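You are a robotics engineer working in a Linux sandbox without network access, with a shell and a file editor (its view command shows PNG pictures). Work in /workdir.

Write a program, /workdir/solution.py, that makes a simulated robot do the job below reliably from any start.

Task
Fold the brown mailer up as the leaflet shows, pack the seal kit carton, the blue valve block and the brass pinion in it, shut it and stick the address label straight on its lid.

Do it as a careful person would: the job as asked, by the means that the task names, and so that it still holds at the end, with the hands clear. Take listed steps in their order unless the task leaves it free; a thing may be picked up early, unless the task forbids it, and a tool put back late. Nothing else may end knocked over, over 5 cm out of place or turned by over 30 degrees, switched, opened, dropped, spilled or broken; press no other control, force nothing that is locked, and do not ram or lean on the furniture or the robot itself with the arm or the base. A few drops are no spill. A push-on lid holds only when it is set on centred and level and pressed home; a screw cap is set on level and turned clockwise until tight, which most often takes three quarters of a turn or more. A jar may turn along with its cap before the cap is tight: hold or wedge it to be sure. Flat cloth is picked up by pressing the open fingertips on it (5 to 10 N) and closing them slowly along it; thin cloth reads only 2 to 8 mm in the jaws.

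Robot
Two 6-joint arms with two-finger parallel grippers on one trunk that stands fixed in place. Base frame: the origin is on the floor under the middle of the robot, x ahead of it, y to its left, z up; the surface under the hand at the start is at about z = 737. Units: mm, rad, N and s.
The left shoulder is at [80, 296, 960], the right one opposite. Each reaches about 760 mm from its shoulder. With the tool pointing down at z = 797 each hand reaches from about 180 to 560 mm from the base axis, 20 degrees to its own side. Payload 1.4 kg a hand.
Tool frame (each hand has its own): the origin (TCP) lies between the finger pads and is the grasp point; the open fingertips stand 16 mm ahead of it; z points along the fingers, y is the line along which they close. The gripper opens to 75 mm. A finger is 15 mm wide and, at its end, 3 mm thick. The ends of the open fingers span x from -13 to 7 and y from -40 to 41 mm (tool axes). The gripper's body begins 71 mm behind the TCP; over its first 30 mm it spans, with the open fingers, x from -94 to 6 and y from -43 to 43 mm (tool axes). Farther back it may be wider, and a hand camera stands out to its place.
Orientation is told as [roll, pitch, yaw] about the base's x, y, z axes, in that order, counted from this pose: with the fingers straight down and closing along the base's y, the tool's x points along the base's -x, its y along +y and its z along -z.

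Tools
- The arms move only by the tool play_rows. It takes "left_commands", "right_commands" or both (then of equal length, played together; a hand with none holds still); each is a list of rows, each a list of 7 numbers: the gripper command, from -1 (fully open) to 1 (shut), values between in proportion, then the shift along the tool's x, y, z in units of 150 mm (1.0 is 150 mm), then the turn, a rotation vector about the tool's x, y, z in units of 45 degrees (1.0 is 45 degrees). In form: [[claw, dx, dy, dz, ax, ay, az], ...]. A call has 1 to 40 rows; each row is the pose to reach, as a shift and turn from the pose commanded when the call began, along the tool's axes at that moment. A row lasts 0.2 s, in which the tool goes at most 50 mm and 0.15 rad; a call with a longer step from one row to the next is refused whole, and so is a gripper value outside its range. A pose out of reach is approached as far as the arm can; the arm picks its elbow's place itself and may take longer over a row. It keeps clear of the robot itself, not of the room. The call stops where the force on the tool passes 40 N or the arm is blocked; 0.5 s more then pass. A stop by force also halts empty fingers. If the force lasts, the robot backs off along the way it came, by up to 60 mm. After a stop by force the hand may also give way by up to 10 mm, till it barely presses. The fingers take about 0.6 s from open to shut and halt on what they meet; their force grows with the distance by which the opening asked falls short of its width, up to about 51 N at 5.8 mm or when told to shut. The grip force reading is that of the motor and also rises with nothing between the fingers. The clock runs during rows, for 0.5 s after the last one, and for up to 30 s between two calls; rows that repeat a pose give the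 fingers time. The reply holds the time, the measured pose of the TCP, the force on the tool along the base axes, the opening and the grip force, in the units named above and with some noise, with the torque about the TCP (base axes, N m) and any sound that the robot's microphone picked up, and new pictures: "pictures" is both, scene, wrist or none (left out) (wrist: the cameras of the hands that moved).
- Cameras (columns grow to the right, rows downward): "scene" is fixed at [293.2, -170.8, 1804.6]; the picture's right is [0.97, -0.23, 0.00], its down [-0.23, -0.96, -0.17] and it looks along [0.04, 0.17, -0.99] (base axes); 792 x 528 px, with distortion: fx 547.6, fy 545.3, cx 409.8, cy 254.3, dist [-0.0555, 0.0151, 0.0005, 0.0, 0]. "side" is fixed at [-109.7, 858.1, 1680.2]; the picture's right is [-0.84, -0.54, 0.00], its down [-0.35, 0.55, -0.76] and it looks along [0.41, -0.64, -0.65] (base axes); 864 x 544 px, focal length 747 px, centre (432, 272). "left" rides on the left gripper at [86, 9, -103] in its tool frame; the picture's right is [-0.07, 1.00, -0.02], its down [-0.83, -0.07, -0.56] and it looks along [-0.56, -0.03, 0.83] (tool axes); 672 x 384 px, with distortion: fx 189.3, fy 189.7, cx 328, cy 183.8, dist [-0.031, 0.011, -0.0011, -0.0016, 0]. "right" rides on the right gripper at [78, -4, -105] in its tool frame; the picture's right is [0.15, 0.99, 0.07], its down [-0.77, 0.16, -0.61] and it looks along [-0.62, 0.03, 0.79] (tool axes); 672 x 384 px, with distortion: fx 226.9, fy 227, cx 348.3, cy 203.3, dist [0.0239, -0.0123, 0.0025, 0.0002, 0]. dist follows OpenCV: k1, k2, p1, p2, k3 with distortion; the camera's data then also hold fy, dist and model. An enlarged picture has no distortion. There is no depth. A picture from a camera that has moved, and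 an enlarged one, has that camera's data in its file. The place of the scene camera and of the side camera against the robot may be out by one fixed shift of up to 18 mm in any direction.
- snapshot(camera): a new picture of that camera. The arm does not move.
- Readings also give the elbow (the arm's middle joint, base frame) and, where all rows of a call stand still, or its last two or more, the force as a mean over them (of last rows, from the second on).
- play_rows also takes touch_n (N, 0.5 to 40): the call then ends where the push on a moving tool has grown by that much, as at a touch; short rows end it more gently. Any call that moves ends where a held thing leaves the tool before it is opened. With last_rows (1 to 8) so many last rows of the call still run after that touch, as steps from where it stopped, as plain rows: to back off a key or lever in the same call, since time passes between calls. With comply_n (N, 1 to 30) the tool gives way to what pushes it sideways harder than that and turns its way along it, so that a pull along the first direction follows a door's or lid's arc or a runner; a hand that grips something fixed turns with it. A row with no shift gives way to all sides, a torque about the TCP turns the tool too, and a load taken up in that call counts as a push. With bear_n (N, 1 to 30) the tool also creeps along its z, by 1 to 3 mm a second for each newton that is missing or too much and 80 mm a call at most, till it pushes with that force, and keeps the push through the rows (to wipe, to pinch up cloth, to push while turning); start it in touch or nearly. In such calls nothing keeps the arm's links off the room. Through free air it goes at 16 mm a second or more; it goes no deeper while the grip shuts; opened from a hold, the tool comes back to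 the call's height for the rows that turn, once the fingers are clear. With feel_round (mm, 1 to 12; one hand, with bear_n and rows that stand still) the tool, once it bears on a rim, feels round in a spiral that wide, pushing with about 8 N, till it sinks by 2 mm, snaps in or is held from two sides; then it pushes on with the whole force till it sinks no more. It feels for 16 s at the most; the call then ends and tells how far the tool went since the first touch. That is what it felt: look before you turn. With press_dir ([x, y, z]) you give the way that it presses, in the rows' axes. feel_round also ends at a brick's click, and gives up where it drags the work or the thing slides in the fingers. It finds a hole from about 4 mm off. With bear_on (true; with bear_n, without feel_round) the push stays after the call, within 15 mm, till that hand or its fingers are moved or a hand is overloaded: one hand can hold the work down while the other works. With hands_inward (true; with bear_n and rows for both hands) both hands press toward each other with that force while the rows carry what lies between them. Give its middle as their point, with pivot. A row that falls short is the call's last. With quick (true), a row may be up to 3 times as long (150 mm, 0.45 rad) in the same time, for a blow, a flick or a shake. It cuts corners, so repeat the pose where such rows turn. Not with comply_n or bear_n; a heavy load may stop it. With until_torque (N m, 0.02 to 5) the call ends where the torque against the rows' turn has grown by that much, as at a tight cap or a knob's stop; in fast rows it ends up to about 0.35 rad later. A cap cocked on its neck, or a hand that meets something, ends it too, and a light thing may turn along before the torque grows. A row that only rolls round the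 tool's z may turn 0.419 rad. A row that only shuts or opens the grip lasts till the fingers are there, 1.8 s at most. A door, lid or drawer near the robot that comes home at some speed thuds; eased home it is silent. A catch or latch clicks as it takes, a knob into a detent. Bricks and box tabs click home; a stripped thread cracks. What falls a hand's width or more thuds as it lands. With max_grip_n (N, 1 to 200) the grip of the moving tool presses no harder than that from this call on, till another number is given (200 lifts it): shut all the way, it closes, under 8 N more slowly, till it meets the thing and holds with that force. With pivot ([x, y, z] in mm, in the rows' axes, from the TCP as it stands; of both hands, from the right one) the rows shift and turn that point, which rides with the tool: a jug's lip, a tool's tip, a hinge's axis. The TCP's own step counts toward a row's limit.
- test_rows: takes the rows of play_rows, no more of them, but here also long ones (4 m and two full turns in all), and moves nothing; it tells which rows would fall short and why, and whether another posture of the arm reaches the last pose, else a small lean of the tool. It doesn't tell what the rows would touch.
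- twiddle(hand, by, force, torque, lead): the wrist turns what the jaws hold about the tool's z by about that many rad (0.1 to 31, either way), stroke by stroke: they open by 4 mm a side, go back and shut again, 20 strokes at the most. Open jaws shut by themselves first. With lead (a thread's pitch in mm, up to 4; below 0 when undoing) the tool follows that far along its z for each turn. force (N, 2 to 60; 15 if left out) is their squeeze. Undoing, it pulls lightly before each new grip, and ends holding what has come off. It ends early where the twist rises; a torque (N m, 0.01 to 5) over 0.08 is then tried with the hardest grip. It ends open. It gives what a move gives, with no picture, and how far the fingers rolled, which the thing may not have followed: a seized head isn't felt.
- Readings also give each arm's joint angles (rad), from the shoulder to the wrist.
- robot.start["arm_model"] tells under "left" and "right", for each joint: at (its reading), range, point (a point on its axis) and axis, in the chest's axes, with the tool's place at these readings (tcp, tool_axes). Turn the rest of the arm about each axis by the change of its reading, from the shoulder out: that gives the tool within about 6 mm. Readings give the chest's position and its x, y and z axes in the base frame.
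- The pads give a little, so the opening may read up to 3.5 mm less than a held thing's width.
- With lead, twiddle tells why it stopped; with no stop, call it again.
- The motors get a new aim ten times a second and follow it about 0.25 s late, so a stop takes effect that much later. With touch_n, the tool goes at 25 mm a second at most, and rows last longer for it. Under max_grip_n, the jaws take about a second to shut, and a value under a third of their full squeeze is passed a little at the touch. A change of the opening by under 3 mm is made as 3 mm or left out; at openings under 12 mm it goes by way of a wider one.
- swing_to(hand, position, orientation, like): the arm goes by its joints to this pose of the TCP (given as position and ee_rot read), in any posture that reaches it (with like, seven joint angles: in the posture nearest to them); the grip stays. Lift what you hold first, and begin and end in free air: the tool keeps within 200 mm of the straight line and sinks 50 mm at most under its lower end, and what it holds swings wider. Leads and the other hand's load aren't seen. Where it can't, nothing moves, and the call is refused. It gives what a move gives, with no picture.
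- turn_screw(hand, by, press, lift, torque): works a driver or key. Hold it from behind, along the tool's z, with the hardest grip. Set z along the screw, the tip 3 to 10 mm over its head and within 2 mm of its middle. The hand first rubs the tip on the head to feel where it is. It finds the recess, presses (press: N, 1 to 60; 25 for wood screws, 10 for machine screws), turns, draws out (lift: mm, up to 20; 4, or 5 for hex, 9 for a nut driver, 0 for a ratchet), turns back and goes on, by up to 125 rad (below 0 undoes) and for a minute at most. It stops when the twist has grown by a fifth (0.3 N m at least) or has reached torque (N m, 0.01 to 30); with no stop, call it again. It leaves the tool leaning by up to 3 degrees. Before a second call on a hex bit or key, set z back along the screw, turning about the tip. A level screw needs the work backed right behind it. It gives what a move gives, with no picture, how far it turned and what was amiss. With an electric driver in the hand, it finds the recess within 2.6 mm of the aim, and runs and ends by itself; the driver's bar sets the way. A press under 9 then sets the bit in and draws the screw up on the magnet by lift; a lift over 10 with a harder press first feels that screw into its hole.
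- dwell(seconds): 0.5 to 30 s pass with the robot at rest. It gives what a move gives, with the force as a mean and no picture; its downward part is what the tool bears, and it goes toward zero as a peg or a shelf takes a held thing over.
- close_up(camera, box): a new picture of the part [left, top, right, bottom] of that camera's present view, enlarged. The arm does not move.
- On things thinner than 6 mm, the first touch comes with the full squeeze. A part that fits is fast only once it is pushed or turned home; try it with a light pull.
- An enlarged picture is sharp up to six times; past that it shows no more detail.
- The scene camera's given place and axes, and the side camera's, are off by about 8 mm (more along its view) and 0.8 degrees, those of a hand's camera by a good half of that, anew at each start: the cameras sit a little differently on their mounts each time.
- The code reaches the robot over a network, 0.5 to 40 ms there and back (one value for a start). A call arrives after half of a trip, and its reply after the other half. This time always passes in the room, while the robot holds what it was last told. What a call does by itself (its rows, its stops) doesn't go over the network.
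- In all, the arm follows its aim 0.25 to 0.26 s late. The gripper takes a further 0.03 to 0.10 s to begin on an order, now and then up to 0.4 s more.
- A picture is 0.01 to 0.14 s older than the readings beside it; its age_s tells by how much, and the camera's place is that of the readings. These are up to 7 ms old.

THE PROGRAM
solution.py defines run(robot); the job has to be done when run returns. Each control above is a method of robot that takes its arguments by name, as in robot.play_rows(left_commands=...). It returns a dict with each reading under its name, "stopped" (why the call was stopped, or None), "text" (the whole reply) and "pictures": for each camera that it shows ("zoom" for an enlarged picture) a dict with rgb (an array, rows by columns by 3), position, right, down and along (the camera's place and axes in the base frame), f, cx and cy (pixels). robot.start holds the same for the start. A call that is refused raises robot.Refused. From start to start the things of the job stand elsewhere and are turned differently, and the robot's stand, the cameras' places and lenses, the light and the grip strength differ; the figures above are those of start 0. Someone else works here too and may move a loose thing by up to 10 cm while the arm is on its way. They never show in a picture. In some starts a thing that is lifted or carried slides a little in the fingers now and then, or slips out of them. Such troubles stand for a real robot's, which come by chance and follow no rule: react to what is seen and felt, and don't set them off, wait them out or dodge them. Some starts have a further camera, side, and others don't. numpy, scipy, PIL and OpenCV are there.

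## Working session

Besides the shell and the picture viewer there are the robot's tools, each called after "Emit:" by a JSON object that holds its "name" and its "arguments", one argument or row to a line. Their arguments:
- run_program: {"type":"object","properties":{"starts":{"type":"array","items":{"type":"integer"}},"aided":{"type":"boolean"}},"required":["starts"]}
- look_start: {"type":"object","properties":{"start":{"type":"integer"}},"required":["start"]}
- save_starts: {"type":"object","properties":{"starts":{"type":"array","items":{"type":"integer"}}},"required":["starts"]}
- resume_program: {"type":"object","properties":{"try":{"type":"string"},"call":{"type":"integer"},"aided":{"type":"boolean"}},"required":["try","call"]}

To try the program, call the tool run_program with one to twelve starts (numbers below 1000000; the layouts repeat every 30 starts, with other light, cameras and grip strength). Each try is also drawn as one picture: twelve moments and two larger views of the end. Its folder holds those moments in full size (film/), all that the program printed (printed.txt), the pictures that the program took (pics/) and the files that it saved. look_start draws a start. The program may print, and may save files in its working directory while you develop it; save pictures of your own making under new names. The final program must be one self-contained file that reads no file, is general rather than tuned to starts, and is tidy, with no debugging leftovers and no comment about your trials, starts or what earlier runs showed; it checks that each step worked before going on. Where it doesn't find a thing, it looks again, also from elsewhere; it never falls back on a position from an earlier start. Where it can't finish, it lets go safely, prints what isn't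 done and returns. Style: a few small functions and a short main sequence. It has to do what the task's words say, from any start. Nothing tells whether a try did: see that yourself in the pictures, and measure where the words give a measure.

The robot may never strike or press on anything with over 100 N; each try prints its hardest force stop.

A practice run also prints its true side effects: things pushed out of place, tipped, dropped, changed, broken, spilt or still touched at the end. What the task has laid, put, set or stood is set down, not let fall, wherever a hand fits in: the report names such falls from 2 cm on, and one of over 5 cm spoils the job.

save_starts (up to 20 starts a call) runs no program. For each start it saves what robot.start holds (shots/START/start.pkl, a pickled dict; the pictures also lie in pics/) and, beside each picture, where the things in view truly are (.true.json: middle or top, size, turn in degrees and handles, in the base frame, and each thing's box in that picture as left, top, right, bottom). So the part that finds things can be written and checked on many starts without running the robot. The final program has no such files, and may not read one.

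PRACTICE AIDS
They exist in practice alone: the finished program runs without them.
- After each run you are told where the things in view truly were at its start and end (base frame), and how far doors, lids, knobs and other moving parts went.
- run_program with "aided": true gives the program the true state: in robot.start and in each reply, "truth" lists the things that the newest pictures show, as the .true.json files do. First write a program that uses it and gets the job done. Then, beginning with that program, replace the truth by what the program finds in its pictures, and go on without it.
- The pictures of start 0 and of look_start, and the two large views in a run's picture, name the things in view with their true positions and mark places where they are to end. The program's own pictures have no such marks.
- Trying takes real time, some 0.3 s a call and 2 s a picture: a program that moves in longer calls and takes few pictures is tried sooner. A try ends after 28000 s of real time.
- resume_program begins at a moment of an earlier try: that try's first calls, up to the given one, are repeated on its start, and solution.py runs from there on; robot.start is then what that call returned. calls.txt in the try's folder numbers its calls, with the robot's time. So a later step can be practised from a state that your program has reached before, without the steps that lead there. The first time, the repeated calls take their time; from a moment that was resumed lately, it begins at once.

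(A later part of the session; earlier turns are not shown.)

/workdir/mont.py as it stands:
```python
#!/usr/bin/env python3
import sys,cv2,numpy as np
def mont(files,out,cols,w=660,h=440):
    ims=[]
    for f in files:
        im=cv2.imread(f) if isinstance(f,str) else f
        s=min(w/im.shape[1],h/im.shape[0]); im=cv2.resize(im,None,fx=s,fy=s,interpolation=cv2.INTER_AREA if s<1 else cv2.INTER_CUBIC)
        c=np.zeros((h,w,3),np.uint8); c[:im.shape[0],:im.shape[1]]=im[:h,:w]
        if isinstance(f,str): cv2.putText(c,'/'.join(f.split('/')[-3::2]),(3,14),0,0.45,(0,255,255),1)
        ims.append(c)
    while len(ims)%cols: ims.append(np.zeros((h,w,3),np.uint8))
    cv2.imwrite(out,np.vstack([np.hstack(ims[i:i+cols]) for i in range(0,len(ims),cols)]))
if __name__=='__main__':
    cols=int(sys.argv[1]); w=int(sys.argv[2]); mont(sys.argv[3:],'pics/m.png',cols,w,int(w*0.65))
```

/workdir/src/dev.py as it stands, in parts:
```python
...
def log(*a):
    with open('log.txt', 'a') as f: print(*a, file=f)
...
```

Emit:
{"name": "run_program", "arguments": {
  "starts": [320,113,251,217,302,86],
  "aided": true
}}

```text
start 320: the program ran to its end; ended at 375 s after 196 calls; force stops 0; side effects: none; picture: runs/121_start320/film.png
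truly, at the start (base frame, mm): brown mailer middle [414.0, -131.0, 738.0], turned -103.0 degrees; seal kit carton middle [449.0, 311.0, 745.0], turned 6.0 degrees; brown mailer inside top [418.0, -132.0, 740.0], turned -103.0 degrees; blue valve block middle [613.0, 108.0, 745.0], turned 14.0 degrees; brass pinion middle [464.0, 188.0, 745.0], turned -50.0 degrees; address label middle [426.0, -537.0, 812.0], turned -88.0 degrees; brown mailer right front ear middle [286.0, -240.0, 738.0], turned to -0.0 degrees (shut 90.0, open 0.0); brown mailer left front ear middle [345.0, 23.0, 738.0], turned to -0.0 degrees (shut 90.0, open 0.0); brown mailer front wall middle [314.0, -108.0, 738.0], turned to 0.0 degrees (shut 90.0, open 0.0); brown mailer right outer wall middle [383.0, -272.0, 738.0], turned to -0.0 degrees (shut 90.0, open 0.0); brown mailer left inner wall middle [463.0, 88.0, 738.0], turned to 0.0 degrees (shut 90.0, open 0.0); brown mailer left wall top middle [455.0, 50.0, 738.0], turned to 0.0 degrees (shut 90.0, open 0.0); brown mailer left outer wall middle [446.0, 11.0, 738.0], turned to 0.0 degrees (shut 90.0, open 0.0); brown mailer right wall top middle [374.0, -311.0, 738.0], turned to 0.0 degrees (shut 90.0, open 0.0); brown mailer right inner wall middle [365.0, -349.0, 738.0], turned to 0.0 degrees (shut 90.0, open 0.0); brown mailer right back ear middle [484.0, -285.0, 738.0], turned to 0.0 degrees (shut 90.0, open 0.0)
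truly, at the end (base frame, mm): brown mailer middle [414.0, -131.0, 738.0], turned -103.0 degrees; seal kit carton middle [495.0, 423.0, 745.0], turned -9.0 degrees; brown mailer inside top [418.0, -132.0, 740.0], turned -103.0 degrees; blue valve block middle [483.0, 335.0, 745.0], turned 26.0 degrees; brass pinion middle [472.0, 206.0, 745.0], turned -135.0 degrees; address label middle [426.0, -537.0, 812.0], turned -88.0 degrees
truly, parts that move: brown mailer right front ear turns from 90 (shut) to 0 (open) degrees: -0 at the start, -0 to -0 on the way, -0 at the end; brown mailer left front ear turns from 90 (shut) to 0 (open) degrees: -0 at the start, -0 to -0 on the way, -0 at the end; brown mailer front wall turns from 90 (shut) to 0 (open) degrees: 0 at the start, 0 to 0 on the way, 0 at the end; brown mailer right outer wall turns from 90 (shut) to 0 (open) degrees: -0 at the start, -0 to -0 on the way, -0 at the end; brown mailer left inner wall turns from 90 (shut) to 0 (open) degrees: 0 at the start, 0 to 0 on the way, 0 at the end; brown mailer left wall top turns from 90 (shut) to 0 (open) degrees: 0 at the start, 0 to 0 on the way, 0 at the end; brown mailer left outer wall turns from 90 (shut) to 0 (open) degrees: 0 at the start, 0 to 0 on the way, 0 at the end; brown mailer right wall top turns from 90 (shut) to 0 (open) degrees: 0 at the start, 0 to 0 on the way, 0 at the end

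start 113: the program ran to its end; ended at 397 s after 204 calls; force stops 0; side effects: none; picture: runs/121_start113/film.png
truly, at the start (base frame, mm): brown mailer middle [398.0, 85.0, 741.0], turned -74.0 degrees; seal kit carton middle [375.0, 445.0, 748.0], turned -70.0 degrees; brown mailer inside top [402.0, 86.0, 742.0], turned -74.0 degrees; blue valve block middle [726.0, 424.0, 747.0], turned 169.0 degrees; brass pinion middle [438.0, 317.0, 748.0], turned -149.0 degrees; address label middle [338.0, -362.0, 814.0], turned -127.0 degrees; brown mailer right front ear middle [338.0, -73.0, 741.0], turned to -0.0 degrees (shut 90.0, open 0.0); brown mailer front wall middle [299.0, 56.0, 741.0], turned to 0.0 degrees (shut 90.0, open 0.0); brown mailer right outer wall middle [438.0, -54.0, 741.0], turned to -0.0 degrees (shut 90.0, open 0.0); brown mailer right wall top middle [449.0, -93.0, 741.0], turned to 0.0 degrees (shut 90.0, open 0.0); brown mailer left wall top middle [347.0, 263.0, 741.0], turned to 0.0 degrees (shut 90.0, open 0.0); brown mailer left outer wall middle [358.0, 224.0, 741.0], turned to 0.0 degrees (shut 90.0, open 0.0); brown mailer left inner wall middle [336.0, 300.0, 741.0], turned to 0.0 degrees (shut 90.0, open 0.0); brown mailer left front ear middle [263.0, 187.0, 741.0], turned to -0.0 degrees (shut 90.0, open 0.0); brown mailer right inner wall middle [460.0, -130.0, 741.0], turned to 0.0 degrees (shut 90.0, open 0.0); brown mailer left back ear middle [458.0, 243.0, 741.0], turned to 0.0 degrees (shut 90.0, open 0.0)
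truly, at the end (base frame, mm): brown mailer middle [377.0, 83.0, 741.0], turned -74.0 degrees; seal kit carton middle [620.0, 478.0, 748.0], turned -178.0 degrees; brown mailer inside top [381.0, 84.0, 742.0], turned -74.0 degrees; blue valve block middle [483.0, 365.0, 747.0], turned -154.0 degrees; brass pinion middle [461.0, 400.0, 748.0], turned 162.0 degrees; address label middle [338.0, -362.0, 814.0], turned -127.0 degrees; label feeder middle [366.0, -383.0, 777.0], turned -127.0 degrees
truly, parts that move: brown mailer right front ear turns from 90 (shut) to 0 (open) degrees: -0 at the start, -0 to -0 on the way, 0 at the end; brown mailer front wall turns from 90 (shut) to 0 (open) degrees: 0 at the start, 0 to 0 on the way, -0 at the end; brown mailer right outer wall turns from 90 (shut) to 0 (open) degrees: -0 at the start, -0 to -0 on the way, -0 at the end; brown mailer right wall top turns from 90 (shut) to 0 (open) degrees: 0 at the start, 0 to 0 on the way, 0 at the end; brown mailer left wall top turns from 90 (shut) to 0 (open) degrees: 0 at the start, 0 to 0 on the way, 0 at the end; brown mailer left outer wall turns from 90 (shut) to 0 (open) degrees: 0 at the start, 0 to 0 on the way, -0 at the end; brown mailer left inner wall turns from 90 (shut) to 0 (open) degrees: 0 at the start, 0 to 0 on the way, 0 at the end; brown mailer left front ear turns from 90 (shut) to 0 (open) degrees: -0 at the start, -0 to -0 on the way, 0 at the end

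start 251: the program ran to its end; ended at 532 s after 266 calls; force stops 0; side effects: none; picture: runs/121_start251/film.png
truly, at the start (base frame, mm): brown mailer middle [410.0, 33.0, 736.0], turned -107.0 degrees; seal kit carton middle [727.0, 216.0, 743.0], turned 135.0 degrees; brown mailer inside top [414.0, 32.0, 738.0], turned -107.0 degrees; blue valve block middle [365.0, 266.0, 743.0], turned -28.0 degrees; brass pinion middle [548.0, 351.0, 743.0], turned 35.0 degrees; address label middle [557.0, -424.0, 810.0], turned -86.0 degrees; brown mailer right front ear middle [273.0, -66.0, 736.0], turned to -0.0 degrees (shut 90.0, open 0.0); brown mailer left front ear middle [353.0, 192.0, 736.0], turned to -0.0 degrees (shut 90.0, open 0.0); brown mailer right outer wall middle [367.0, -106.0, 736.0], turned to -0.0 degrees (shut 90.0, open 0.0); brown mailer left wall top middle [465.0, 210.0, 736.0], turned to 0.0 degrees (shut 90.0, open 0.0); brown mailer front wall middle [312.0, 63.0, 736.0], turned to 0.0 degrees (shut 90.0, open 0.0); brown mailer left inner wall middle [477.0, 247.0, 736.0], turned to 0.0 degrees (shut 90.0, open 0.0); brown mailer left outer wall middle [453.0, 171.0, 736.0], turned to 0.0 degrees (shut 90.0, open 0.0); brown mailer right wall top middle [355.0, -144.0, 736.0], turned to 0.0 degrees (shut 90.0, open 0.0); brown mailer right inner wall middle [344.0, -181.0, 736.0], turned to 0.0 degrees (shut 90.0, open 0.0); brown mailer right back ear middle [467.0, -126.0, 736.0], turned to 0.0 degrees (shut 90.0, open 0.0)
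truly, at the end (base frame, mm): brown mailer middle [302.0, 96.0, 736.0], turned -108.0 degrees; seal kit carton middle [531.0, 366.0, 743.0], turned 172.0 degrees; brown mailer inside top [306.0, 95.0, 738.0], turned -108.0 degrees; blue valve block middle [433.0, 476.0, 743.0], turned 46.0 degrees; brass pinion middle [474.0, 377.0, 743.0], turned -7.0 degrees; address label middle [557.0, -424.0, 810.0], turned -86.0 degrees; brown mailer left front ear middle [247.0, 256.0, 736.0], turned to 0.0 degrees (shut 90.0, open 0.0)
truly, parts that move: brown mailer right front ear turns from 90 (shut) to 0 (open) degrees: -0 at the start, -0 to -0 on the way, -0 at the end; brown mailer left front ear turns from 90 (shut) to 0 (open) degrees: -0 at the start, -0 to -0 on the way, 0 at the end; brown mailer right outer wall turns from 90 (shut) to 0 (open) degrees: -0 at the start, -0 to -0 on the way, -0 at the end; brown mailer left wall top turns from 90 (shut) to 0 (open) degrees: 0 at the start, 0 to 0 on the way, 0 at the end; brown mailer front wall turns from 90 (shut) to 0 (open) degrees: 0 at the start, 0 to 0 on the way, -0 at the end; brown mailer left inner wall turns from 90 (shut) to 0 (open) degrees: 0 at the start, 0 to 0 on the way, 0 at the end; brown mailer left outer wall turns from 90 (shut) to 0 (open) degrees: 0 at the start, 0 to 0 on the way, 0 at the end; brown mailer right wall top turns from 90 (shut) to 0 (open) degrees: 0 at the start, 0 to 0 on the way, 0 at the end

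start 217: the program ran to its end; ended at 542 s after 284 calls; force stops 0; side effects: none; picture: runs/121_start217/film.png
truly, at the start (base frame, mm): brown mailer middle [370.0, -35.0, 734.0], turned -100.0 degrees; seal kit carton middle [682.0, 190.0, 741.0], turned -86.0 degrees; brown mailer inside top [374.0, -36.0, 736.0], turned -100.0 degrees; blue valve block middle [361.0, 331.0, 740.0], turned 4.0 degrees; brass pinion middle [291.0, 307.0, 741.0], turned 102.0 degrees; address label middle [365.0, -475.0, 808.0], turned -114.0 degrees; brown mailer left inner wall middle [408.0, 186.0, 734.0], turned to 0.0 degrees (shut 90.0, open 0.0); brown mailer left wall top middle [402.0, 147.0, 734.0], turned to 0.0 degrees (shut 90.0, open 0.0); brown mailer front wall middle [269.0, -17.0, 734.0], turned to 0.0 degrees (shut 90.0, open 0.0); brown mailer left outer wall middle [395.0, 108.0, 734.0], turned to 0.0 degrees (shut 90.0, open 0.0); brown mailer left front ear middle [293.0, 115.0, 734.0], turned to -0.0 degrees (shut 90.0, open 0.0); brown mailer right outer wall middle [345.0, -178.0, 734.0], turned to -0.0 degrees (shut 90.0, open 0.0); brown mailer right front ear middle [246.0, -151.0, 734.0], turned to -0.0 degrees (shut 90.0, open 0.0); brown mailer right wall top middle [338.0, -217.0, 734.0], turned to 0.0 degrees (shut 90.0, open 0.0); brown mailer back wall middle [471.0, -53.0, 734.0], turned to -0.0 degrees (shut 90.0, open 0.0); brown mailer right back ear middle [447.0, -186.0, 734.0], turned to 0.0 degrees (shut 90.0, open 0.0)
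truly, at the end (base frame, mm): brown mailer middle [370.0, -35.0, 734.0], turned -100.0 degrees; seal kit carton middle [400.0, 527.0, 741.0], turned 67.0 degrees; brown mailer inside top [374.0, -36.0, 736.0], turned -100.0 degrees; blue valve block middle [380.0, 429.0, 740.0], turned 94.0 degrees; brass pinion middle [360.0, 331.0, 741.0], turned 125.0 degrees; address label middle [365.0, -475.0, 808.0], turned -114.0 degrees; label feeder middle [397.0, -489.0, 770.0], turned -114.0 degrees
truly, parts that move: brown mailer left inner wall turns from 90 (shut) to 0 (open) degrees: 0 at the start, 0 to 0 on the way, 0 at the end; brown mailer left wall top turns from 90 (shut) to 0 (open) degrees: 0 at the start, 0 to 0 on the way, 0 at the end; brown mailer front wall turns from 90 (shut) to 0 (open) degrees: 0 at the start, 0 to 0 on the way, 0 at the end; brown mailer left outer wall turns from 90 (shut) to 0 (open) degrees: 0 at the start, 0 to 0 on the way, 0 at the end; brown mailer left front ear turns from 90 (shut) to 0 (open) degrees: -0 at the start, -0 to -0 on the way, -0 at the end; brown mailer right outer wall turns from 90 (shut) to 0 (open) degrees: -0 at the start, -0 to -0 on the way, -0 at the end; brown mailer right front ear turns from 90 (shut) to 0 (open) degrees: -0 at the start, -0 to -0 on the way, -0 at the end; brown mailer right wall top turns from 90 (shut) to 0 (open) degrees: 0 at the start, 0 to 0 on the way, 0 at the end

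start 302: the program ran to its end; ended at 308 s after 158 calls; force stops 0; side effects: none; picture: runs/121_start302/film.png
truly, at the start (base frame, mm): brown mailer middle [339.0, 9.0, 745.0], turned -102.0 degrees; seal kit carton middle [327.0, 343.0, 751.0], turned 134.0 degrees; brown mailer inside top [343.0, 8.0, 746.0], turned -102.0 degrees; blue valve block middle [507.0, 269.0, 752.0], turned -164.0 degrees; brass pinion middle [207.0, 251.0, 752.0], turned 103.0 degrees; address label middle [367.0, -453.0, 818.0], turned -61.0 degrees; brown mailer left inner wall middle [384.0, 229.0, 745.0], turned to 0.0 degrees (shut 90.0, open 0.0); brown mailer left wall top middle [376.0, 190.0, 745.0], turned to 0.0 degrees (shut 90.0, open 0.0); brown mailer left outer wall middle [368.0, 151.0, 745.0], turned to 0.0 degrees (shut 90.0, open 0.0); brown mailer right front ear middle [212.0, -103.0, 745.0], turned to -0.0 degrees (shut 90.0, open 0.0); brown mailer front wall middle [238.0, 30.0, 745.0], turned to 0.0 degrees (shut 90.0, open 0.0); brown mailer right outer wall middle [310.0, -133.0, 745.0], turned to -0.0 degrees (shut 90.0, open 0.0); brown mailer left front ear middle [266.0, 162.0, 745.0], turned to -0.0 degrees (shut 90.0, open 0.0); brown mailer right wall top middle [302.0, -172.0, 745.0], turned to 0.0 degrees (shut 90.0, open 0.0); brown mailer left back ear middle [465.0, 121.0, 745.0], turned to 0.0 degrees (shut 90.0, open 0.0); brown mailer right inner wall middle [294.0, -210.0, 745.0], turned to 0.0 degrees (shut 90.0, open 0.0)
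truly, at the end (base frame, mm): brown mailer middle [339.0, 9.0, 745.0], turned -102.0 degrees; seal kit carton middle [465.0, 375.0, 751.0], turned 179.0 degrees; brown mailer inside top [343.0, 8.0, 746.0], turned -102.0 degrees; blue valve block middle [452.0, 446.0, 752.0], turned -152.0 degrees; brass pinion middle [413.0, 404.0, 752.0], turned 55.0 degrees; address label middle [367.0, -453.0, 818.0], turned -61.0 degrees
truly, parts that move: brown mailer left inner wall turns from 90 (shut) to 0 (open) degrees: 0 at the start, 0 to 0 on the way, 0 at the end; brown mailer left wall top turns from 90 (shut) to 0 (open) degrees: 0 at the start, 0 to 0 on the way, 0 at the end; brown mailer left outer wall turns from 90 (shut) to 0 (open) degrees: 0 at the start, 0 to 0 on the way, 0 at the end; brown mailer right front ear turns from 90 (shut) to 0 (open) degrees: -0 at the start, -0 to -0 on the way, -0 at the end; brown mailer front wall turns from 90 (shut) to 0 (open) degrees: 0 at the start, 0 to 0 on the way, 0 at the end; brown mailer right outer wall turns from 90 (shut) to 0 (open) degrees: -0 at the start, -0 to -0 on the way, -0 at the end; brown mailer left front ear turns from 90 (shut) to 0 (open) degrees: -0 at the start, -0 to -0 on the way, -0 at the end; brown mailer right wall top turns from 90 (shut) to 0 (open) degrees: 0 at the start, 0 to 0 on the way, 0 at the end

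start 86: the program ran to its end; ended at 417 s after 218 calls; force stops 0; side effects: none; picture: runs/121_start86/film.png
truly, at the start (base frame, mm): brown mailer middle [433.0, -78.0, 737.0], turned -120.0 degrees; seal kit carton middle [518.0, 272.0, 743.0], turned -140.0 degrees; brown mailer inside top [436.0, -80.0, 738.0], turned -120.0 degrees; blue valve block middle [701.0, 46.0, 743.0], turned -153.0 degrees; brass pinion middle [405.0, 202.0, 744.0], turned -98.0 degrees; address label middle [463.0, -495.0, 810.0], turned -114.0 degrees; brown mailer right outer wall middle [361.0, -204.0, 737.0], turned to -0.0 degrees (shut 90.0, open 0.0); brown mailer right wall top middle [341.0, -238.0, 737.0], turned to 0.0 degrees (shut 90.0, open 0.0); brown mailer right front ear middle [277.0, -144.0, 737.0], turned to -0.0 degrees (shut 90.0, open 0.0); brown mailer right inner wall middle [321.0, -272.0, 737.0], turned to 0.0 degrees (shut 90.0, open 0.0); brown mailer right back ear middle [454.0, -246.0, 737.0], turned to 0.0 degrees (shut 90.0, open 0.0); brown mailer front wall middle [344.0, -27.0, 737.0], turned to 0.0 degrees (shut 90.0, open 0.0); brown mailer back wall middle [522.0, -129.0, 737.0], turned to -0.0 degrees (shut 90.0, open 0.0); brown mailer right lid wing middle [549.0, -288.0, 737.0], turned to 0.0 degrees (shut 90.0, open 0.0); brown mailer lid middle [610.0, -180.0, 737.0], turned to -0.0 degrees (shut 90.0, open 0.0); brown mailer left outer wall middle [505.0, 48.0, 737.0], turned to 0.0 degrees (shut 90.0, open 0.0)
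truly, at the end (base frame, mm): brown mailer middle [433.0, -78.0, 737.0], turned -120.0 degrees; seal kit carton middle [481.0, 268.0, 743.0], turned -176.0 degrees; brown mailer inside top [436.0, -80.0, 738.0], turned -120.0 degrees; blue valve block middle [640.0, 254.0, 743.0], turned 152.0 degrees; brass pinion middle [479.0, 391.0, 744.0], turned -76.0 degrees; address label middle [463.0, -495.0, 810.0], turned -114.0 degrees
truly, parts that move: brown mailer right outer wall turns from 90 (shut) to 0 (open) degrees: -0 at the start, -0 to -0 on the way, -0 at the end; brown mailer right wall top turns from 90 (shut) to 0 (open) degrees: 0 at the start, 0 to 0 on the way, 0 at the end; brown mailer right front ear turns from 90 (shut) to 0 (open) degrees: -0 at the start, -0 to -0 on the way, -0 at the end; brown mailer right inner wall turns from 90 (shut) to 0 (open) degrees: 0 at the start, 0 to 0 on the way, 0 at the end; brown mailer right back ear turns from 90 (shut) to 0 (open) degrees: 0 at the start, 0 to 0 on the way, 0 at the end; brown mailer front wall turns from 90 (shut) to 0 (open) degrees: 0 at the start, 0 to 0 on the way, 0 at the end; brown mailer back wall turns from 90 (shut) to 0 (open) degrees: -0 at the start, -0 to -0 on the way, -0 at the end; brown mailer right lid wing turns from 90 (shut) to 0 (open) degrees: 0 at the start, 0 to 0 on the way, 0 at the end
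```

```bash
cd /workdir && for d in runs/121_*; do echo "# $d"; grep -E '^(draw|VERDICT|RETRY|EXC|NOTE|\[drawn)' $d/log.txt | sed -E 's/  */ /g; s/\[drawn\] [0-9]+ l=\([^)]*\)/   ->/; s/\.//g' | cut -c1-150; done
```

```text
# runs/121_start113
draw block [768 434 758] [605 403 758] hook 51 37 room 16 lean 65
   -> block=247,251,8,161,0
draw carton [655 523 758] [491 490 758] hook 56 42 room 30 lean 55
   -> carton=218,364,8,-156,0
VERDICT far55 carton [609 516] moved [-108 -23] tilt 0
draw block [686 425 758] [554 399 758] hook 50 36 room 30 lean 50
   -> block=195,263,8,-167,0
VERDICT far50 block [645 415] moved [-140 -24] tilt 0
NOTE 1 10 stopped in row 1 (left hand): the held thing left the tool; the commanded pose is now the measured one
draw pinion [435 391 758] [305 453 758] hook 8 17 room -42 lean 60
RETRY the pinion lies out of reach
VERDICT far60 pinion [433 396] moved [0 0] tilt 0
draw carton [686 428 758] [525 474 758] hook 55 41 room 26 lean 50
   -> carton=322,317,8,-194,0
VERDICT far50 carton [641 446] moved [-21 32] tilt 0
draw block [690 393 758] [527 369 758] hook 50 36 room 23 lean 60
   -> block=161,245,8,-169,0
VERDICT far60 block [648 385] moved [-165 -20] tilt 0
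NOTE 5 11 stopped in row 5 (left hand): the held thing left the tool; the commanded pose is now the measured one
draw pinion [724 122 758] [599 113 758] hook 31 17 room 19 lean 50
   -> box=377,83,741,16,0
VERDICT far45 pinion [461 400] moved [0 0] tilt 0
# runs/121_start217
draw carton [714 177 748] [555 207 748] hook 44 30 room 16 lean 40
   -> carton=111,282,8,-77,0
draw carton [677 467 748] [510 449 748] hook 56 42 room 28 lean 40
   -> carton=25,498,8,48,0
VERDICT far40 carton [636 467] moved [-156 -17] tilt 0
draw block [690 239 748] [531 281 748] hook 51 37 room 30 lean 50
   -> block=68,347,8,20,0
VERDICT far50 block [655 256] moved [-168 42] tilt 0
draw pinion [665 400 748] [512 374 748] hook 31 17 room 32 lean 45
   -> pinion=52,429,8,79,0
VERDICT far45 pinion [647 402] moved [-161 -25] tilt 0
draw carton [686 374 748] [529 433 748] hook 55 41 room 20 lean 60
   -> carton=41,504,8,38,0
VERDICT far60 carton [649 398] moved [-159 59] tilt 0
draw block [689 216 748] [531 264 748] hook 50 36 room 30 lean 40
   -> block=191,342,8,8,0
VERDICT far40 block [654 236] moved [-36 33] tilt 0
draw pinion [675 348 748] [520 336 748] hook 31 17 room 21 lean 30
   -> pinion=64,393,8,89,0
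VERDICT far30 pinion [656 352] moved [-161 -11] tilt 0
draw pinion [200 234 748] [335 312 748] hook 31 17 room 16 lean 20
   -> pinion=-75,358,8,131,0
VERDICT near pinion [235 253] moved [125 78] tilt 0
draw block [196 330 748] [337 411 748] hook 44 30 room 16 lean 25
   -> block=-80,458,8,101,0
VERDICT near block [243 357] moved [137 72] tilt 0
draw carton [196 408 748] [341 492 748] hook 56 42 room 15 lean 25
   -> carton=-76,555,8,73,0
VERDICT near carton [252 439] moved [148 88] tilt 0
# runs/121_start251
draw carton [778 207 750] [642 225 750] hook 56 42 room 15 lean 65
   -> carton=119,250,8,152,1
draw carton [655 248 750] [605 399 750] hook 38 24 room 20 lean 50
   -> carton=145,368,8,157,0
VERDICT far50 carton [646 287] moved [10 56] tilt 0
draw block [648 533 750] [495 473 750] hook 49 35 room 30 lean 40
   -> block=-80,423,8,48,0
VERDICT far40 block [606 518] moved [-156 -59] tilt 0
draw pinion [663 428 750] [511 396 750] hook 31 17 room 30 lean 45
   -> pinion=-35,367,8,43,0
VERDICT far45 pinion [635 424] moved [-160 -32] tilt 0
draw carton [696 400 750] [565 357 750] hook 56 42 room 18 lean 35
   -> carton=9,333,8,187,0
VERDICT far30 carton [646 386] moved [-138 -39] tilt 0
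draw block [655 520 750] [493 488 750] hook 51 37 room 19 lean 60
   -> block=-93,438,8,61,0
VERDICT far60 block [608 512] moved [-175 -36] tilt 0
draw pinion [ 683 -115 750] [587 -51 750] hook 8 17 room 3 lean 65
   -> box=377,50,736,-16,0
VERDICT needed pinion [468 390] moved [0 0] tilt 0
draw pinion [ 674 -103 750] [531 -40 750] hook 31 17 room 10 lean 65
   -> box=332,77,736,-17,0
VERDICT needed pinion [468 390] moved [0 0] tilt 0
draw pinion [626 -83 750] [485 -18 750] hook 31 17 room 22 lean 50
   -> box=302,96,736,-18,0
VERDICT far50 pinion [474 377] moved [0 0] tilt 0
# runs/121_start302
NOTE 7 12 stopped in row 7 (left hand): the held thing left the tool; the commanded pose is now the measured one
draw carton [688 407 758] [524 379 758] hook 53 39 room 31 lean 50
   -> carton=53,386,8,190,0
VERDICT far50 carton [635 402] moved [-170 -27] tilt 0
draw block [658 512 758] [503 457 758] hook 49 35 room 31 lean 50
   -> block=25,453,8,-139,0
VERDICT far50 block [609 497] moved [-157 -51] tilt 0
EXC Failed('the pinion is not to be seen') test_far:1895 put:1886 seek:814
# runs/121_start320
draw carton [699 366 755] [558 274 755] hook 56 42 room 16 lean 35
   -> carton=13,393,8,19,0
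VERDICT far35 carton [655 337] moved [-141 -89] tilt 0
draw block [698 271 755] [543 331 755] hook 50 36 room 28 lean 50
   -> block=-27,483,8,28,0
VERDICT far50 block [652 292] moved [-162 54] tilt 0
draw pinion [665 161 755] [572 182 755] hook 31 17 room 31 lean 45
   -> pinion=55,344,8,-78,0
VERDICT far45 pinion [637 169] moved [-99 24] tilt 0
draw carton [699 336 755] [547 405 755] hook 54 40 room 24 lean 40
   -> carton=-40,559,8,5,0
VERDICT far30 carton [652 359] moved [-157 64] tilt 0
draw block [691 400 755] [535 348 755] hook 49 35 room 30 lean 50
   -> block=-33,472,8,38,0
VERDICT far50 block [646 387] moved [-163 -52] tilt 0
draw pinion [658 160 755] [507 195 755] hook 31 17 room 32 lean 40
   -> pinion=-15,341,8,-122,0
VERDICT far40 pinion [631 168] moved [-159 38] tilt 0
# runs/121_start86
draw block [702 3 753] [680 161 753] hook 39 25 room 18 lean 60
   -> block=75,358,8,-124,0
draw carton [696 369 753] [545 300 753] hook 53 39 room 28 lean 45
   -> carton=-127,352,8,-137,0
VERDICT far45 carton [651 354] moved [-159 -65] tilt 0
draw block [668 488 753] [511 440 753] hook 48 34 room 29 lean 55
   -> block=-227,459,8,-129,0
VERDICT far55 block [623 480] moved [-160 -48] tilt 0
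draw pinion [659 187 753] [578 320 753] hook 31 17 room 20 lean 40
   ->
VERDICT far40 pinion [645 217] moved [36 65] tilt 0
draw carton [695 189 753] [537 244 753] hook 55 41 room 29 lean 50
   -> carton=-122,326,8,-145,0
VERDICT far50 carton [646 214] moved [-163 54] tilt 0
draw block [668 179 753] [561 301 753] hook 44 30 room 23 lean 50
   -> block=9,388,8,182,0
VERDICT far50 block [642 217] moved [-7 36] tilt 0
draw pinion [667 422 753] [515 391 753] hook 31 17 room 29 lean 55
   -> pinion=-190,434,8,-46,0
VERDICT far55 pinion [638 420] moved [-159 -29] tilt 0
```

```bash
cd /workdir && for d in runs/121_start{113,251,302}; do echo "# $d"; grep -E 'pinion' $d/log.txt | sed -E 's/  */ /g; s/\. / /g' | cut -c1-150; ls $d/pics | grep scene.png | sort -V | tail -n 1; done; ./mont.py 2 780 $(for d in runs/121_start{113,251,302}; do ls $d/pics/*scene.png | sort -V | tail -n 1; done) $(ls runs/121_start302/pics/*left.png | sort -V | tail -n 2 | head -n 1)
```

```text
# runs/121_start113
 pinion 0.84 n1 [432 317.] 36 err [-1 -0.7] 5
 pinion 0.79 n-1 [432 312.] 16 err [-1.5 -5.2] -15
[grip] 87 l=(100,210,2 e 1,-0,-1 w28 F0.4,0.1,-1.0 N1) r=(-554,-488,215 e -0,-1,-1 w75 F0.2,0.0,-0.3 N2) pinion=101,218,8,-167,0
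aside pinion [450 400 745.6] 85.0
[down] 90 l=(141,286,2 e 1,-0,-2 w28 F1.0,-0.4,-2.2 N2) pinion=141,289,8,-188,0
 pinion 0.80 n1 [449 400.] 32 err [ 0.6 -1.3] 24
 pinion 0.27 n-1 [448 400.] 4 err [-0.9 -1.8] -4
[grip] 214 l=(140,287,2 e 0,0,-1 w28 F0.1,0.1,-0.5 N1) block=187,265,8,-167,0 pinion=141,292,8,-196,0
[down] 219 l=(330,276,7 e -1,2,-7 w0 F0.7,-0.3,-1.9 N4) pinion=119,289,8,161,0
 pinion 0.78 n1 [427 394.] 0 err [-0.5 -2.1] 3
draw pinion [435 391 758.] [305 453 758.] hook 8 17 room -42 lean 60
RETRY the pinion lies out of reach
 pinion 0.79 n1 [427 394.] 0 err [-0.5 -2.1] 3
VERDICT far60 pinion [433 396.] moved [0 0.] tilt 0
 pinion 0.47 n-1 [424 399.] 0 err [-3.5 2.4] 3
[down] 330 l=(328,238,6 e -2,-2,-6 w0 F0.7,-0.3,-1.6 N12) pinion=147,285,8,146,0
 pinion 0.42 n4 [694 120.] 32 err [ 238.1 -281.3] 50
draw pinion [724 122 758.] [599 113 758.] hook 31 17 room 19 lean 50
 pinion 0.40 n4 [454 401.] 0 err [-1.9 0.2] 18
VERDICT far45 pinion [461 400.] moved [0 0.] tilt 0
220_scene.png
# runs/121_start251
 pinion 0.59 n1 [546 350.] 26 err [-1.2 -0.7] -9
 pinion 0.62 n-1 [550 349.] 4 err [ 2.8 -1.2] -31
[down] 257 l=(104,441,6 e -1,0,-6 w36 F1.1,0.7,-2.0 N1) pinion=101,440,10,43,1
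 pinion 0.55 n1 [633 422.] 4 err [-1 -0.8] -22
draw pinion [663 428 750.] [511 396 750.] hook 31 17 room 30 lean 45
[drawn] 276 l=(-9,378,9 e 0,-0,3 w0 F-1.7,-1.4,-1.5 N4) pinion=-35,367,8,43,0
 pinion 0.61 n1 [473 390.] 20 err [-0.8 -2 ] -7
VERDICT far45 pinion [635 424.] moved [-160 -32.] tilt 0
[grip] 295 l=(148,367,7 e -2,0,-6 w44 F0.7,0.1,-1.4 N4) pinion=-43,362,8,44,0
[grip] 337 l=(-86,420,4 e -0,-2,-3 w33 F0.4,0.4,-1.7 N1) carton=2,329,8,189,0 block=-88,421,8,51,0 pinion=-44,362,8,40,0
 pinion 0.45 n-1 [476 394.] 2 err [3.2 2.5] -21
[grip] 379 l=(-25,371,20 e -17,-8,-19 w0 F1.1,1.1,-6.5 N6) carton=11,343,8,188,0 block=-108,430,8,63,0 pinion=-42,363,8,30,1
 pinion 0.51 n2 [ 676 -110.] 44 err [ 209.7 -500 ] 27
 pinion 0.51 n2 [ 676 -110.] 54 err [ 208.7 -499.5] 37
draw pinion [ 683 -115 750.] [587 -51 750.] hook 8 17 room 3 lean 65
[press] 412 l=(305,-59,5 e 1,-0,7 w0 F-3.2,0.3,-2.1 N6) pinion=-49,358,8,34,0
 pinion 0.50 n2 [645 -89.] 32 err [ 178.2 -478.5] 15
VERDICT needed pinion [468 390.] moved [0 0.] tilt 0
 pinion 0.51 n2 [646 -90.] 40 err [ 178.7 -480 ] 23
draw pinion [ 674 -103 750.] [531 -40 750.] hook 31 17 room 10 lean 65
 pinion 0.47 n2 [466 390.] 50 err [-1.3 -0 ] 33
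VERDICT needed pinion [468 390.] moved [0 0.] tilt 0
 pinion 0.48 n-1 [466 392.] 4 err [-0.3 3 ] -13
[grip] 479 l=(-33,370,20 e -17,-11,-19 w0 F0.8,0.9,-6.4 N6) box=329,79,736,-17,0 carton=18,354,8,189,0 pinion=-35,351,8,6,1
 pinion 0.46 n2 [598 -69.] 20 err [ 125.2 -445.5] 27
 pinion 0.46 n2 [598 -70.] 20 err [ 125.2 -446.5] 27
draw pinion [626 -83 750.] [485 -18 750.] hook 31 17 room 22 lean 50
[press] 511 l=(239,-47,4 e 4,1,8 w0 F-1.9,0.4,-2.5 N2) pinion=-39,348,8,10,0
 pinion 0.43 n2 [568 -59.] 32 err [ 95.2 -435.5] 39
VERDICT far50 pinion [474 377.] moved [0 0.] tilt 0
292_scene.png
# runs/121_start302
 pinion 0.66 n1 [212 250.] 18 err [4.1 0.1] -85
 pinion 0.59 n-1 [209 252.] 6 err [1.1 1.6] 83
aside pinion [400 400 745.9] 87.0
[down] 94 l=(-20,395,4 e -1,-0,-4 w0 F-0.3,-0.3,-1.5 N1) pinion=-115,286,8,127,0
 pinion 0.49 n3 [290 310.] 40 err [ 4.1 -2.5] -75
 pinion 0.28 n-1 [288 310.] -6 err [ 2.1 -3 ] 59
aside pinion [420 400 745.9] 92.0
[down] 131 l=(-2,399,2 e 1,-1,-2 w34 F0.6,0.1,-1.8 N2) pinion=-7,402,8,73,0
 pinion 0.72 n1 [420 403.] 6 err [ 4.8 -2 ] -55
[grip] 243 l=(-81,443,3 e -1,0,-2 w30 F0.7,0.4,-1.9 N2) carton=47,384,8,191,0 pinion=-10,402,8,67,0
 pinion -0.11 n-1 [415 401.] 52 err [ 2.3 -4 ] -3
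 pinion 0.32 n4 [ 622 -102.] 32 err [ 209.3 -507 ] -23
EXC Failed('the pinion is not to be seen') test_far:1895 put:1886 seek:814
170_scene.png
```

View /workdir/pics/m.png

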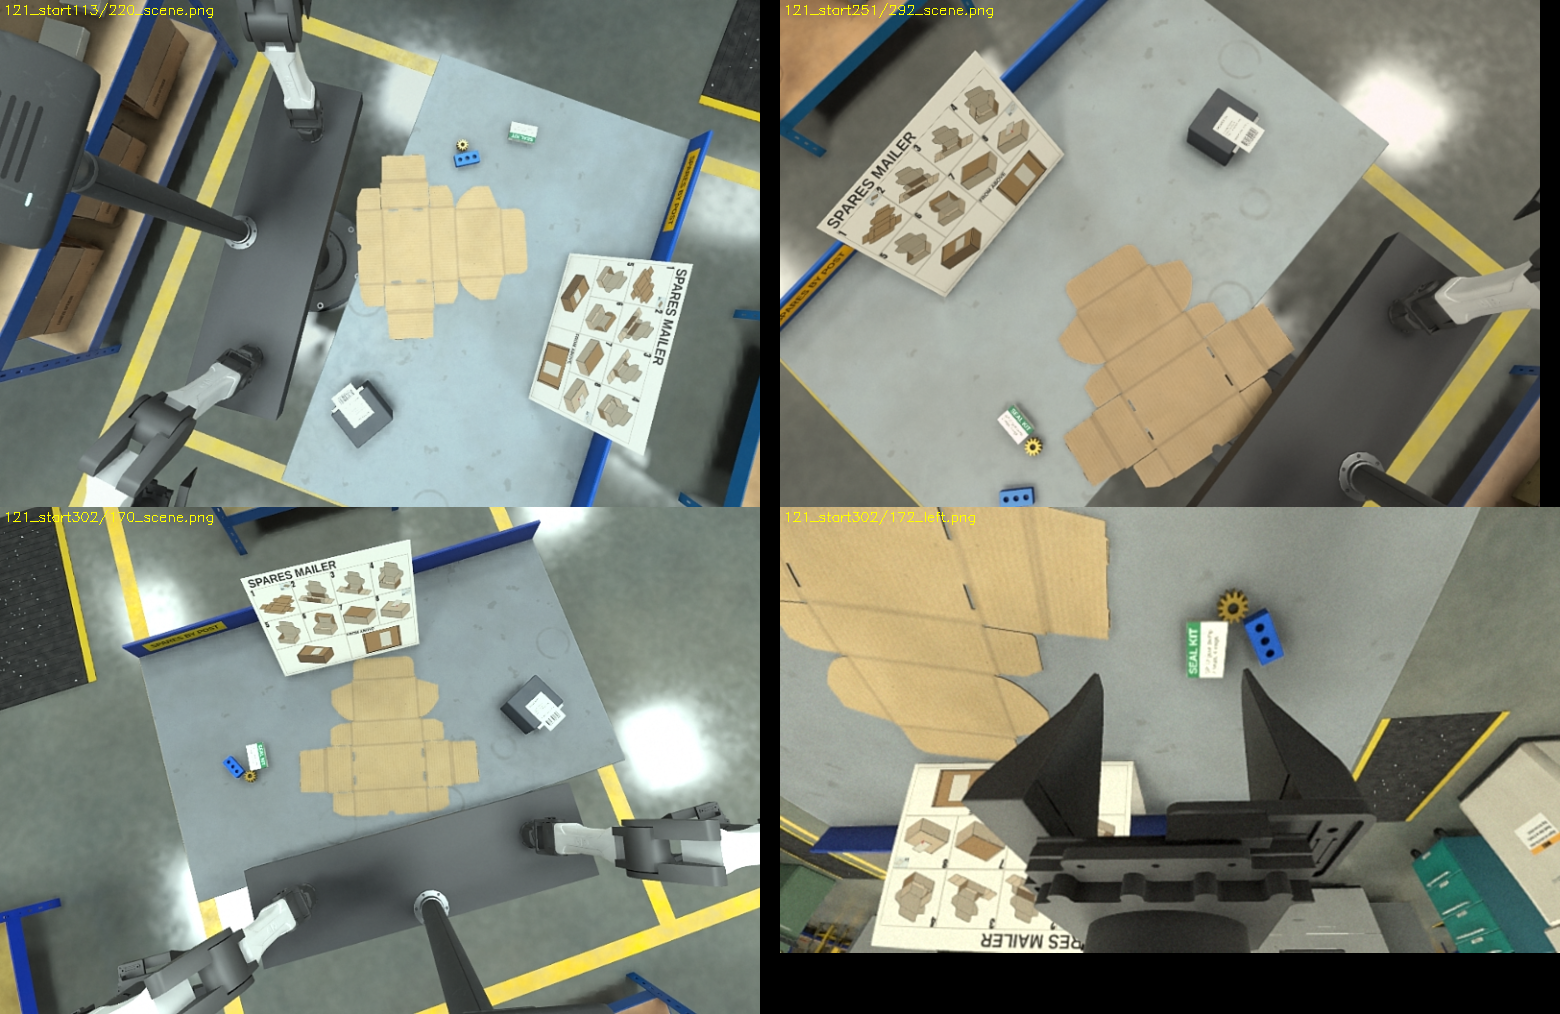

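```bash
cd /workdir && python3 - <<'E'
import re,glob,numpy as np
rows=[];n=0;fp=[]
for f in sorted(glob.glob('runs/*/log.txt')):
    if not 75<int(f[5:8])<119: continue
    P={};n+=1;m=(999,)
    for l in open(f):
        g=re.match(r'\s+(carton|block|pinion) (-?[\d.]+) n(\d) \[\s*(-?[\d.]+)\s+(-?[\d.]+)\] \S+ (?:err \[\s*(-?[\d.]+)\s+(-?[\d.]+))?',l)
        if g:
            P[g[1]]=np.array([float(g[4]),float(g[5])])
            if g[6] and np.hypot(float(g[6]),float(g[7]))>25: fp.append((f[5:-8],g[1],g[2]))
            for k in P:
                if k!=g[1]: m=min(m,(round(np.linalg.norm(P[k]-P[g[1]])),k,g[1],g[2]))
        g=re.match(r'\[(carton|block|pinion) done',l)
        if g: P.pop(g[1],None)
    rows.append((m,f[5:-8]))
print(n); [print(r) for r in sorted(rows)[:22]]; print(fp)
E
ls *.py
```

```text
122
((47, 'block', 'carton', '0.54'), '087_start91')
((57, 'pinion', 'carton', '0.62'), '102_start251')
((61, 'carton', 'block', '0.59'), '090_start104')
((64, 'carton', 'block', '0.67'), '098_start224')
((64, 'carton', 'pinion', '0.72'), '087_start100')
((64, 'pinion', 'carton', '0.54'), '090_start103')
((71, 'block', 'carton', '0.55'), '102_start245')
((71, 'block', 'pinion', '0.71'), '107_start226')
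((72, 'block', 'pinion', '0.70'), '090_start106')
((72, 'block', 'pinion', '0.71'), '098_start226')
((72, 'block', 'pinion', '0.76'), '098_start217')
((72, 'carton', 'block', '0.74'), '107_start249')
((73, 'block', 'pinion', '0.76'), '098_start780007')
((74, 'block', 'carton', '0.66'), '087_start94')
((74, 'block', 'pinion', '0.68'), '087_start97')
((75, 'pinion', 'carton', '0.71'), '090_start86')
((76, 'block', 'pinion', '0.79'), '098_start230')
((77, 'block', 'carton', '0.58'), '087_start95')
((77, 'block', 'carton', '0.59'), '102_start234')
((77, 'block', 'carton', '0.72'), '087_start98')
((77, 'carton', 'block', '0.72'), '102_start241')
((79, 'block', 'carton', '0.58'), '098_start225')
[('086_start29', 'carton', '0.67'), ('086_start29', 'block', '0.83'), ('086_start29', 'pinion', '0.61'), ('087_start100', 'carton', '0.76'), ('087_start100', 'block', '0.72'), ('087_start91', 'carton', '0.54'), ('087_start91', 'block', '0.77'), ('087_start91', 'pinion', '0.80'), ('087_start92', 'carton', '0.62'), ('087_start92', 'block', '0.83'), ('087_start92', 'pinion', '0.63'), ('090_start201', 'carton', '0.18'), ('090_start201', 'carton', '0.18')]
ba.py
bends.py
cal0.py
cal1.py
cams.py
dry.py
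earlag.py
ed.py
feas.py
feas2.py
final.py
fit0.py
geo.py
kin0.py
labs.py
lay.py
lim.py
mapdiff.py
maps.py
mapset.py
mont.py
off.py
plans.py
plans2.py
rolls.py
solution.py
t.py
t1.py
t10.py
t11.py
t12.py
t2.py
t3.py
t4.py
t5.py
t6.py
t7.py
t8.py
t9.py
tab.py
var.py
vset.py
why.py
```

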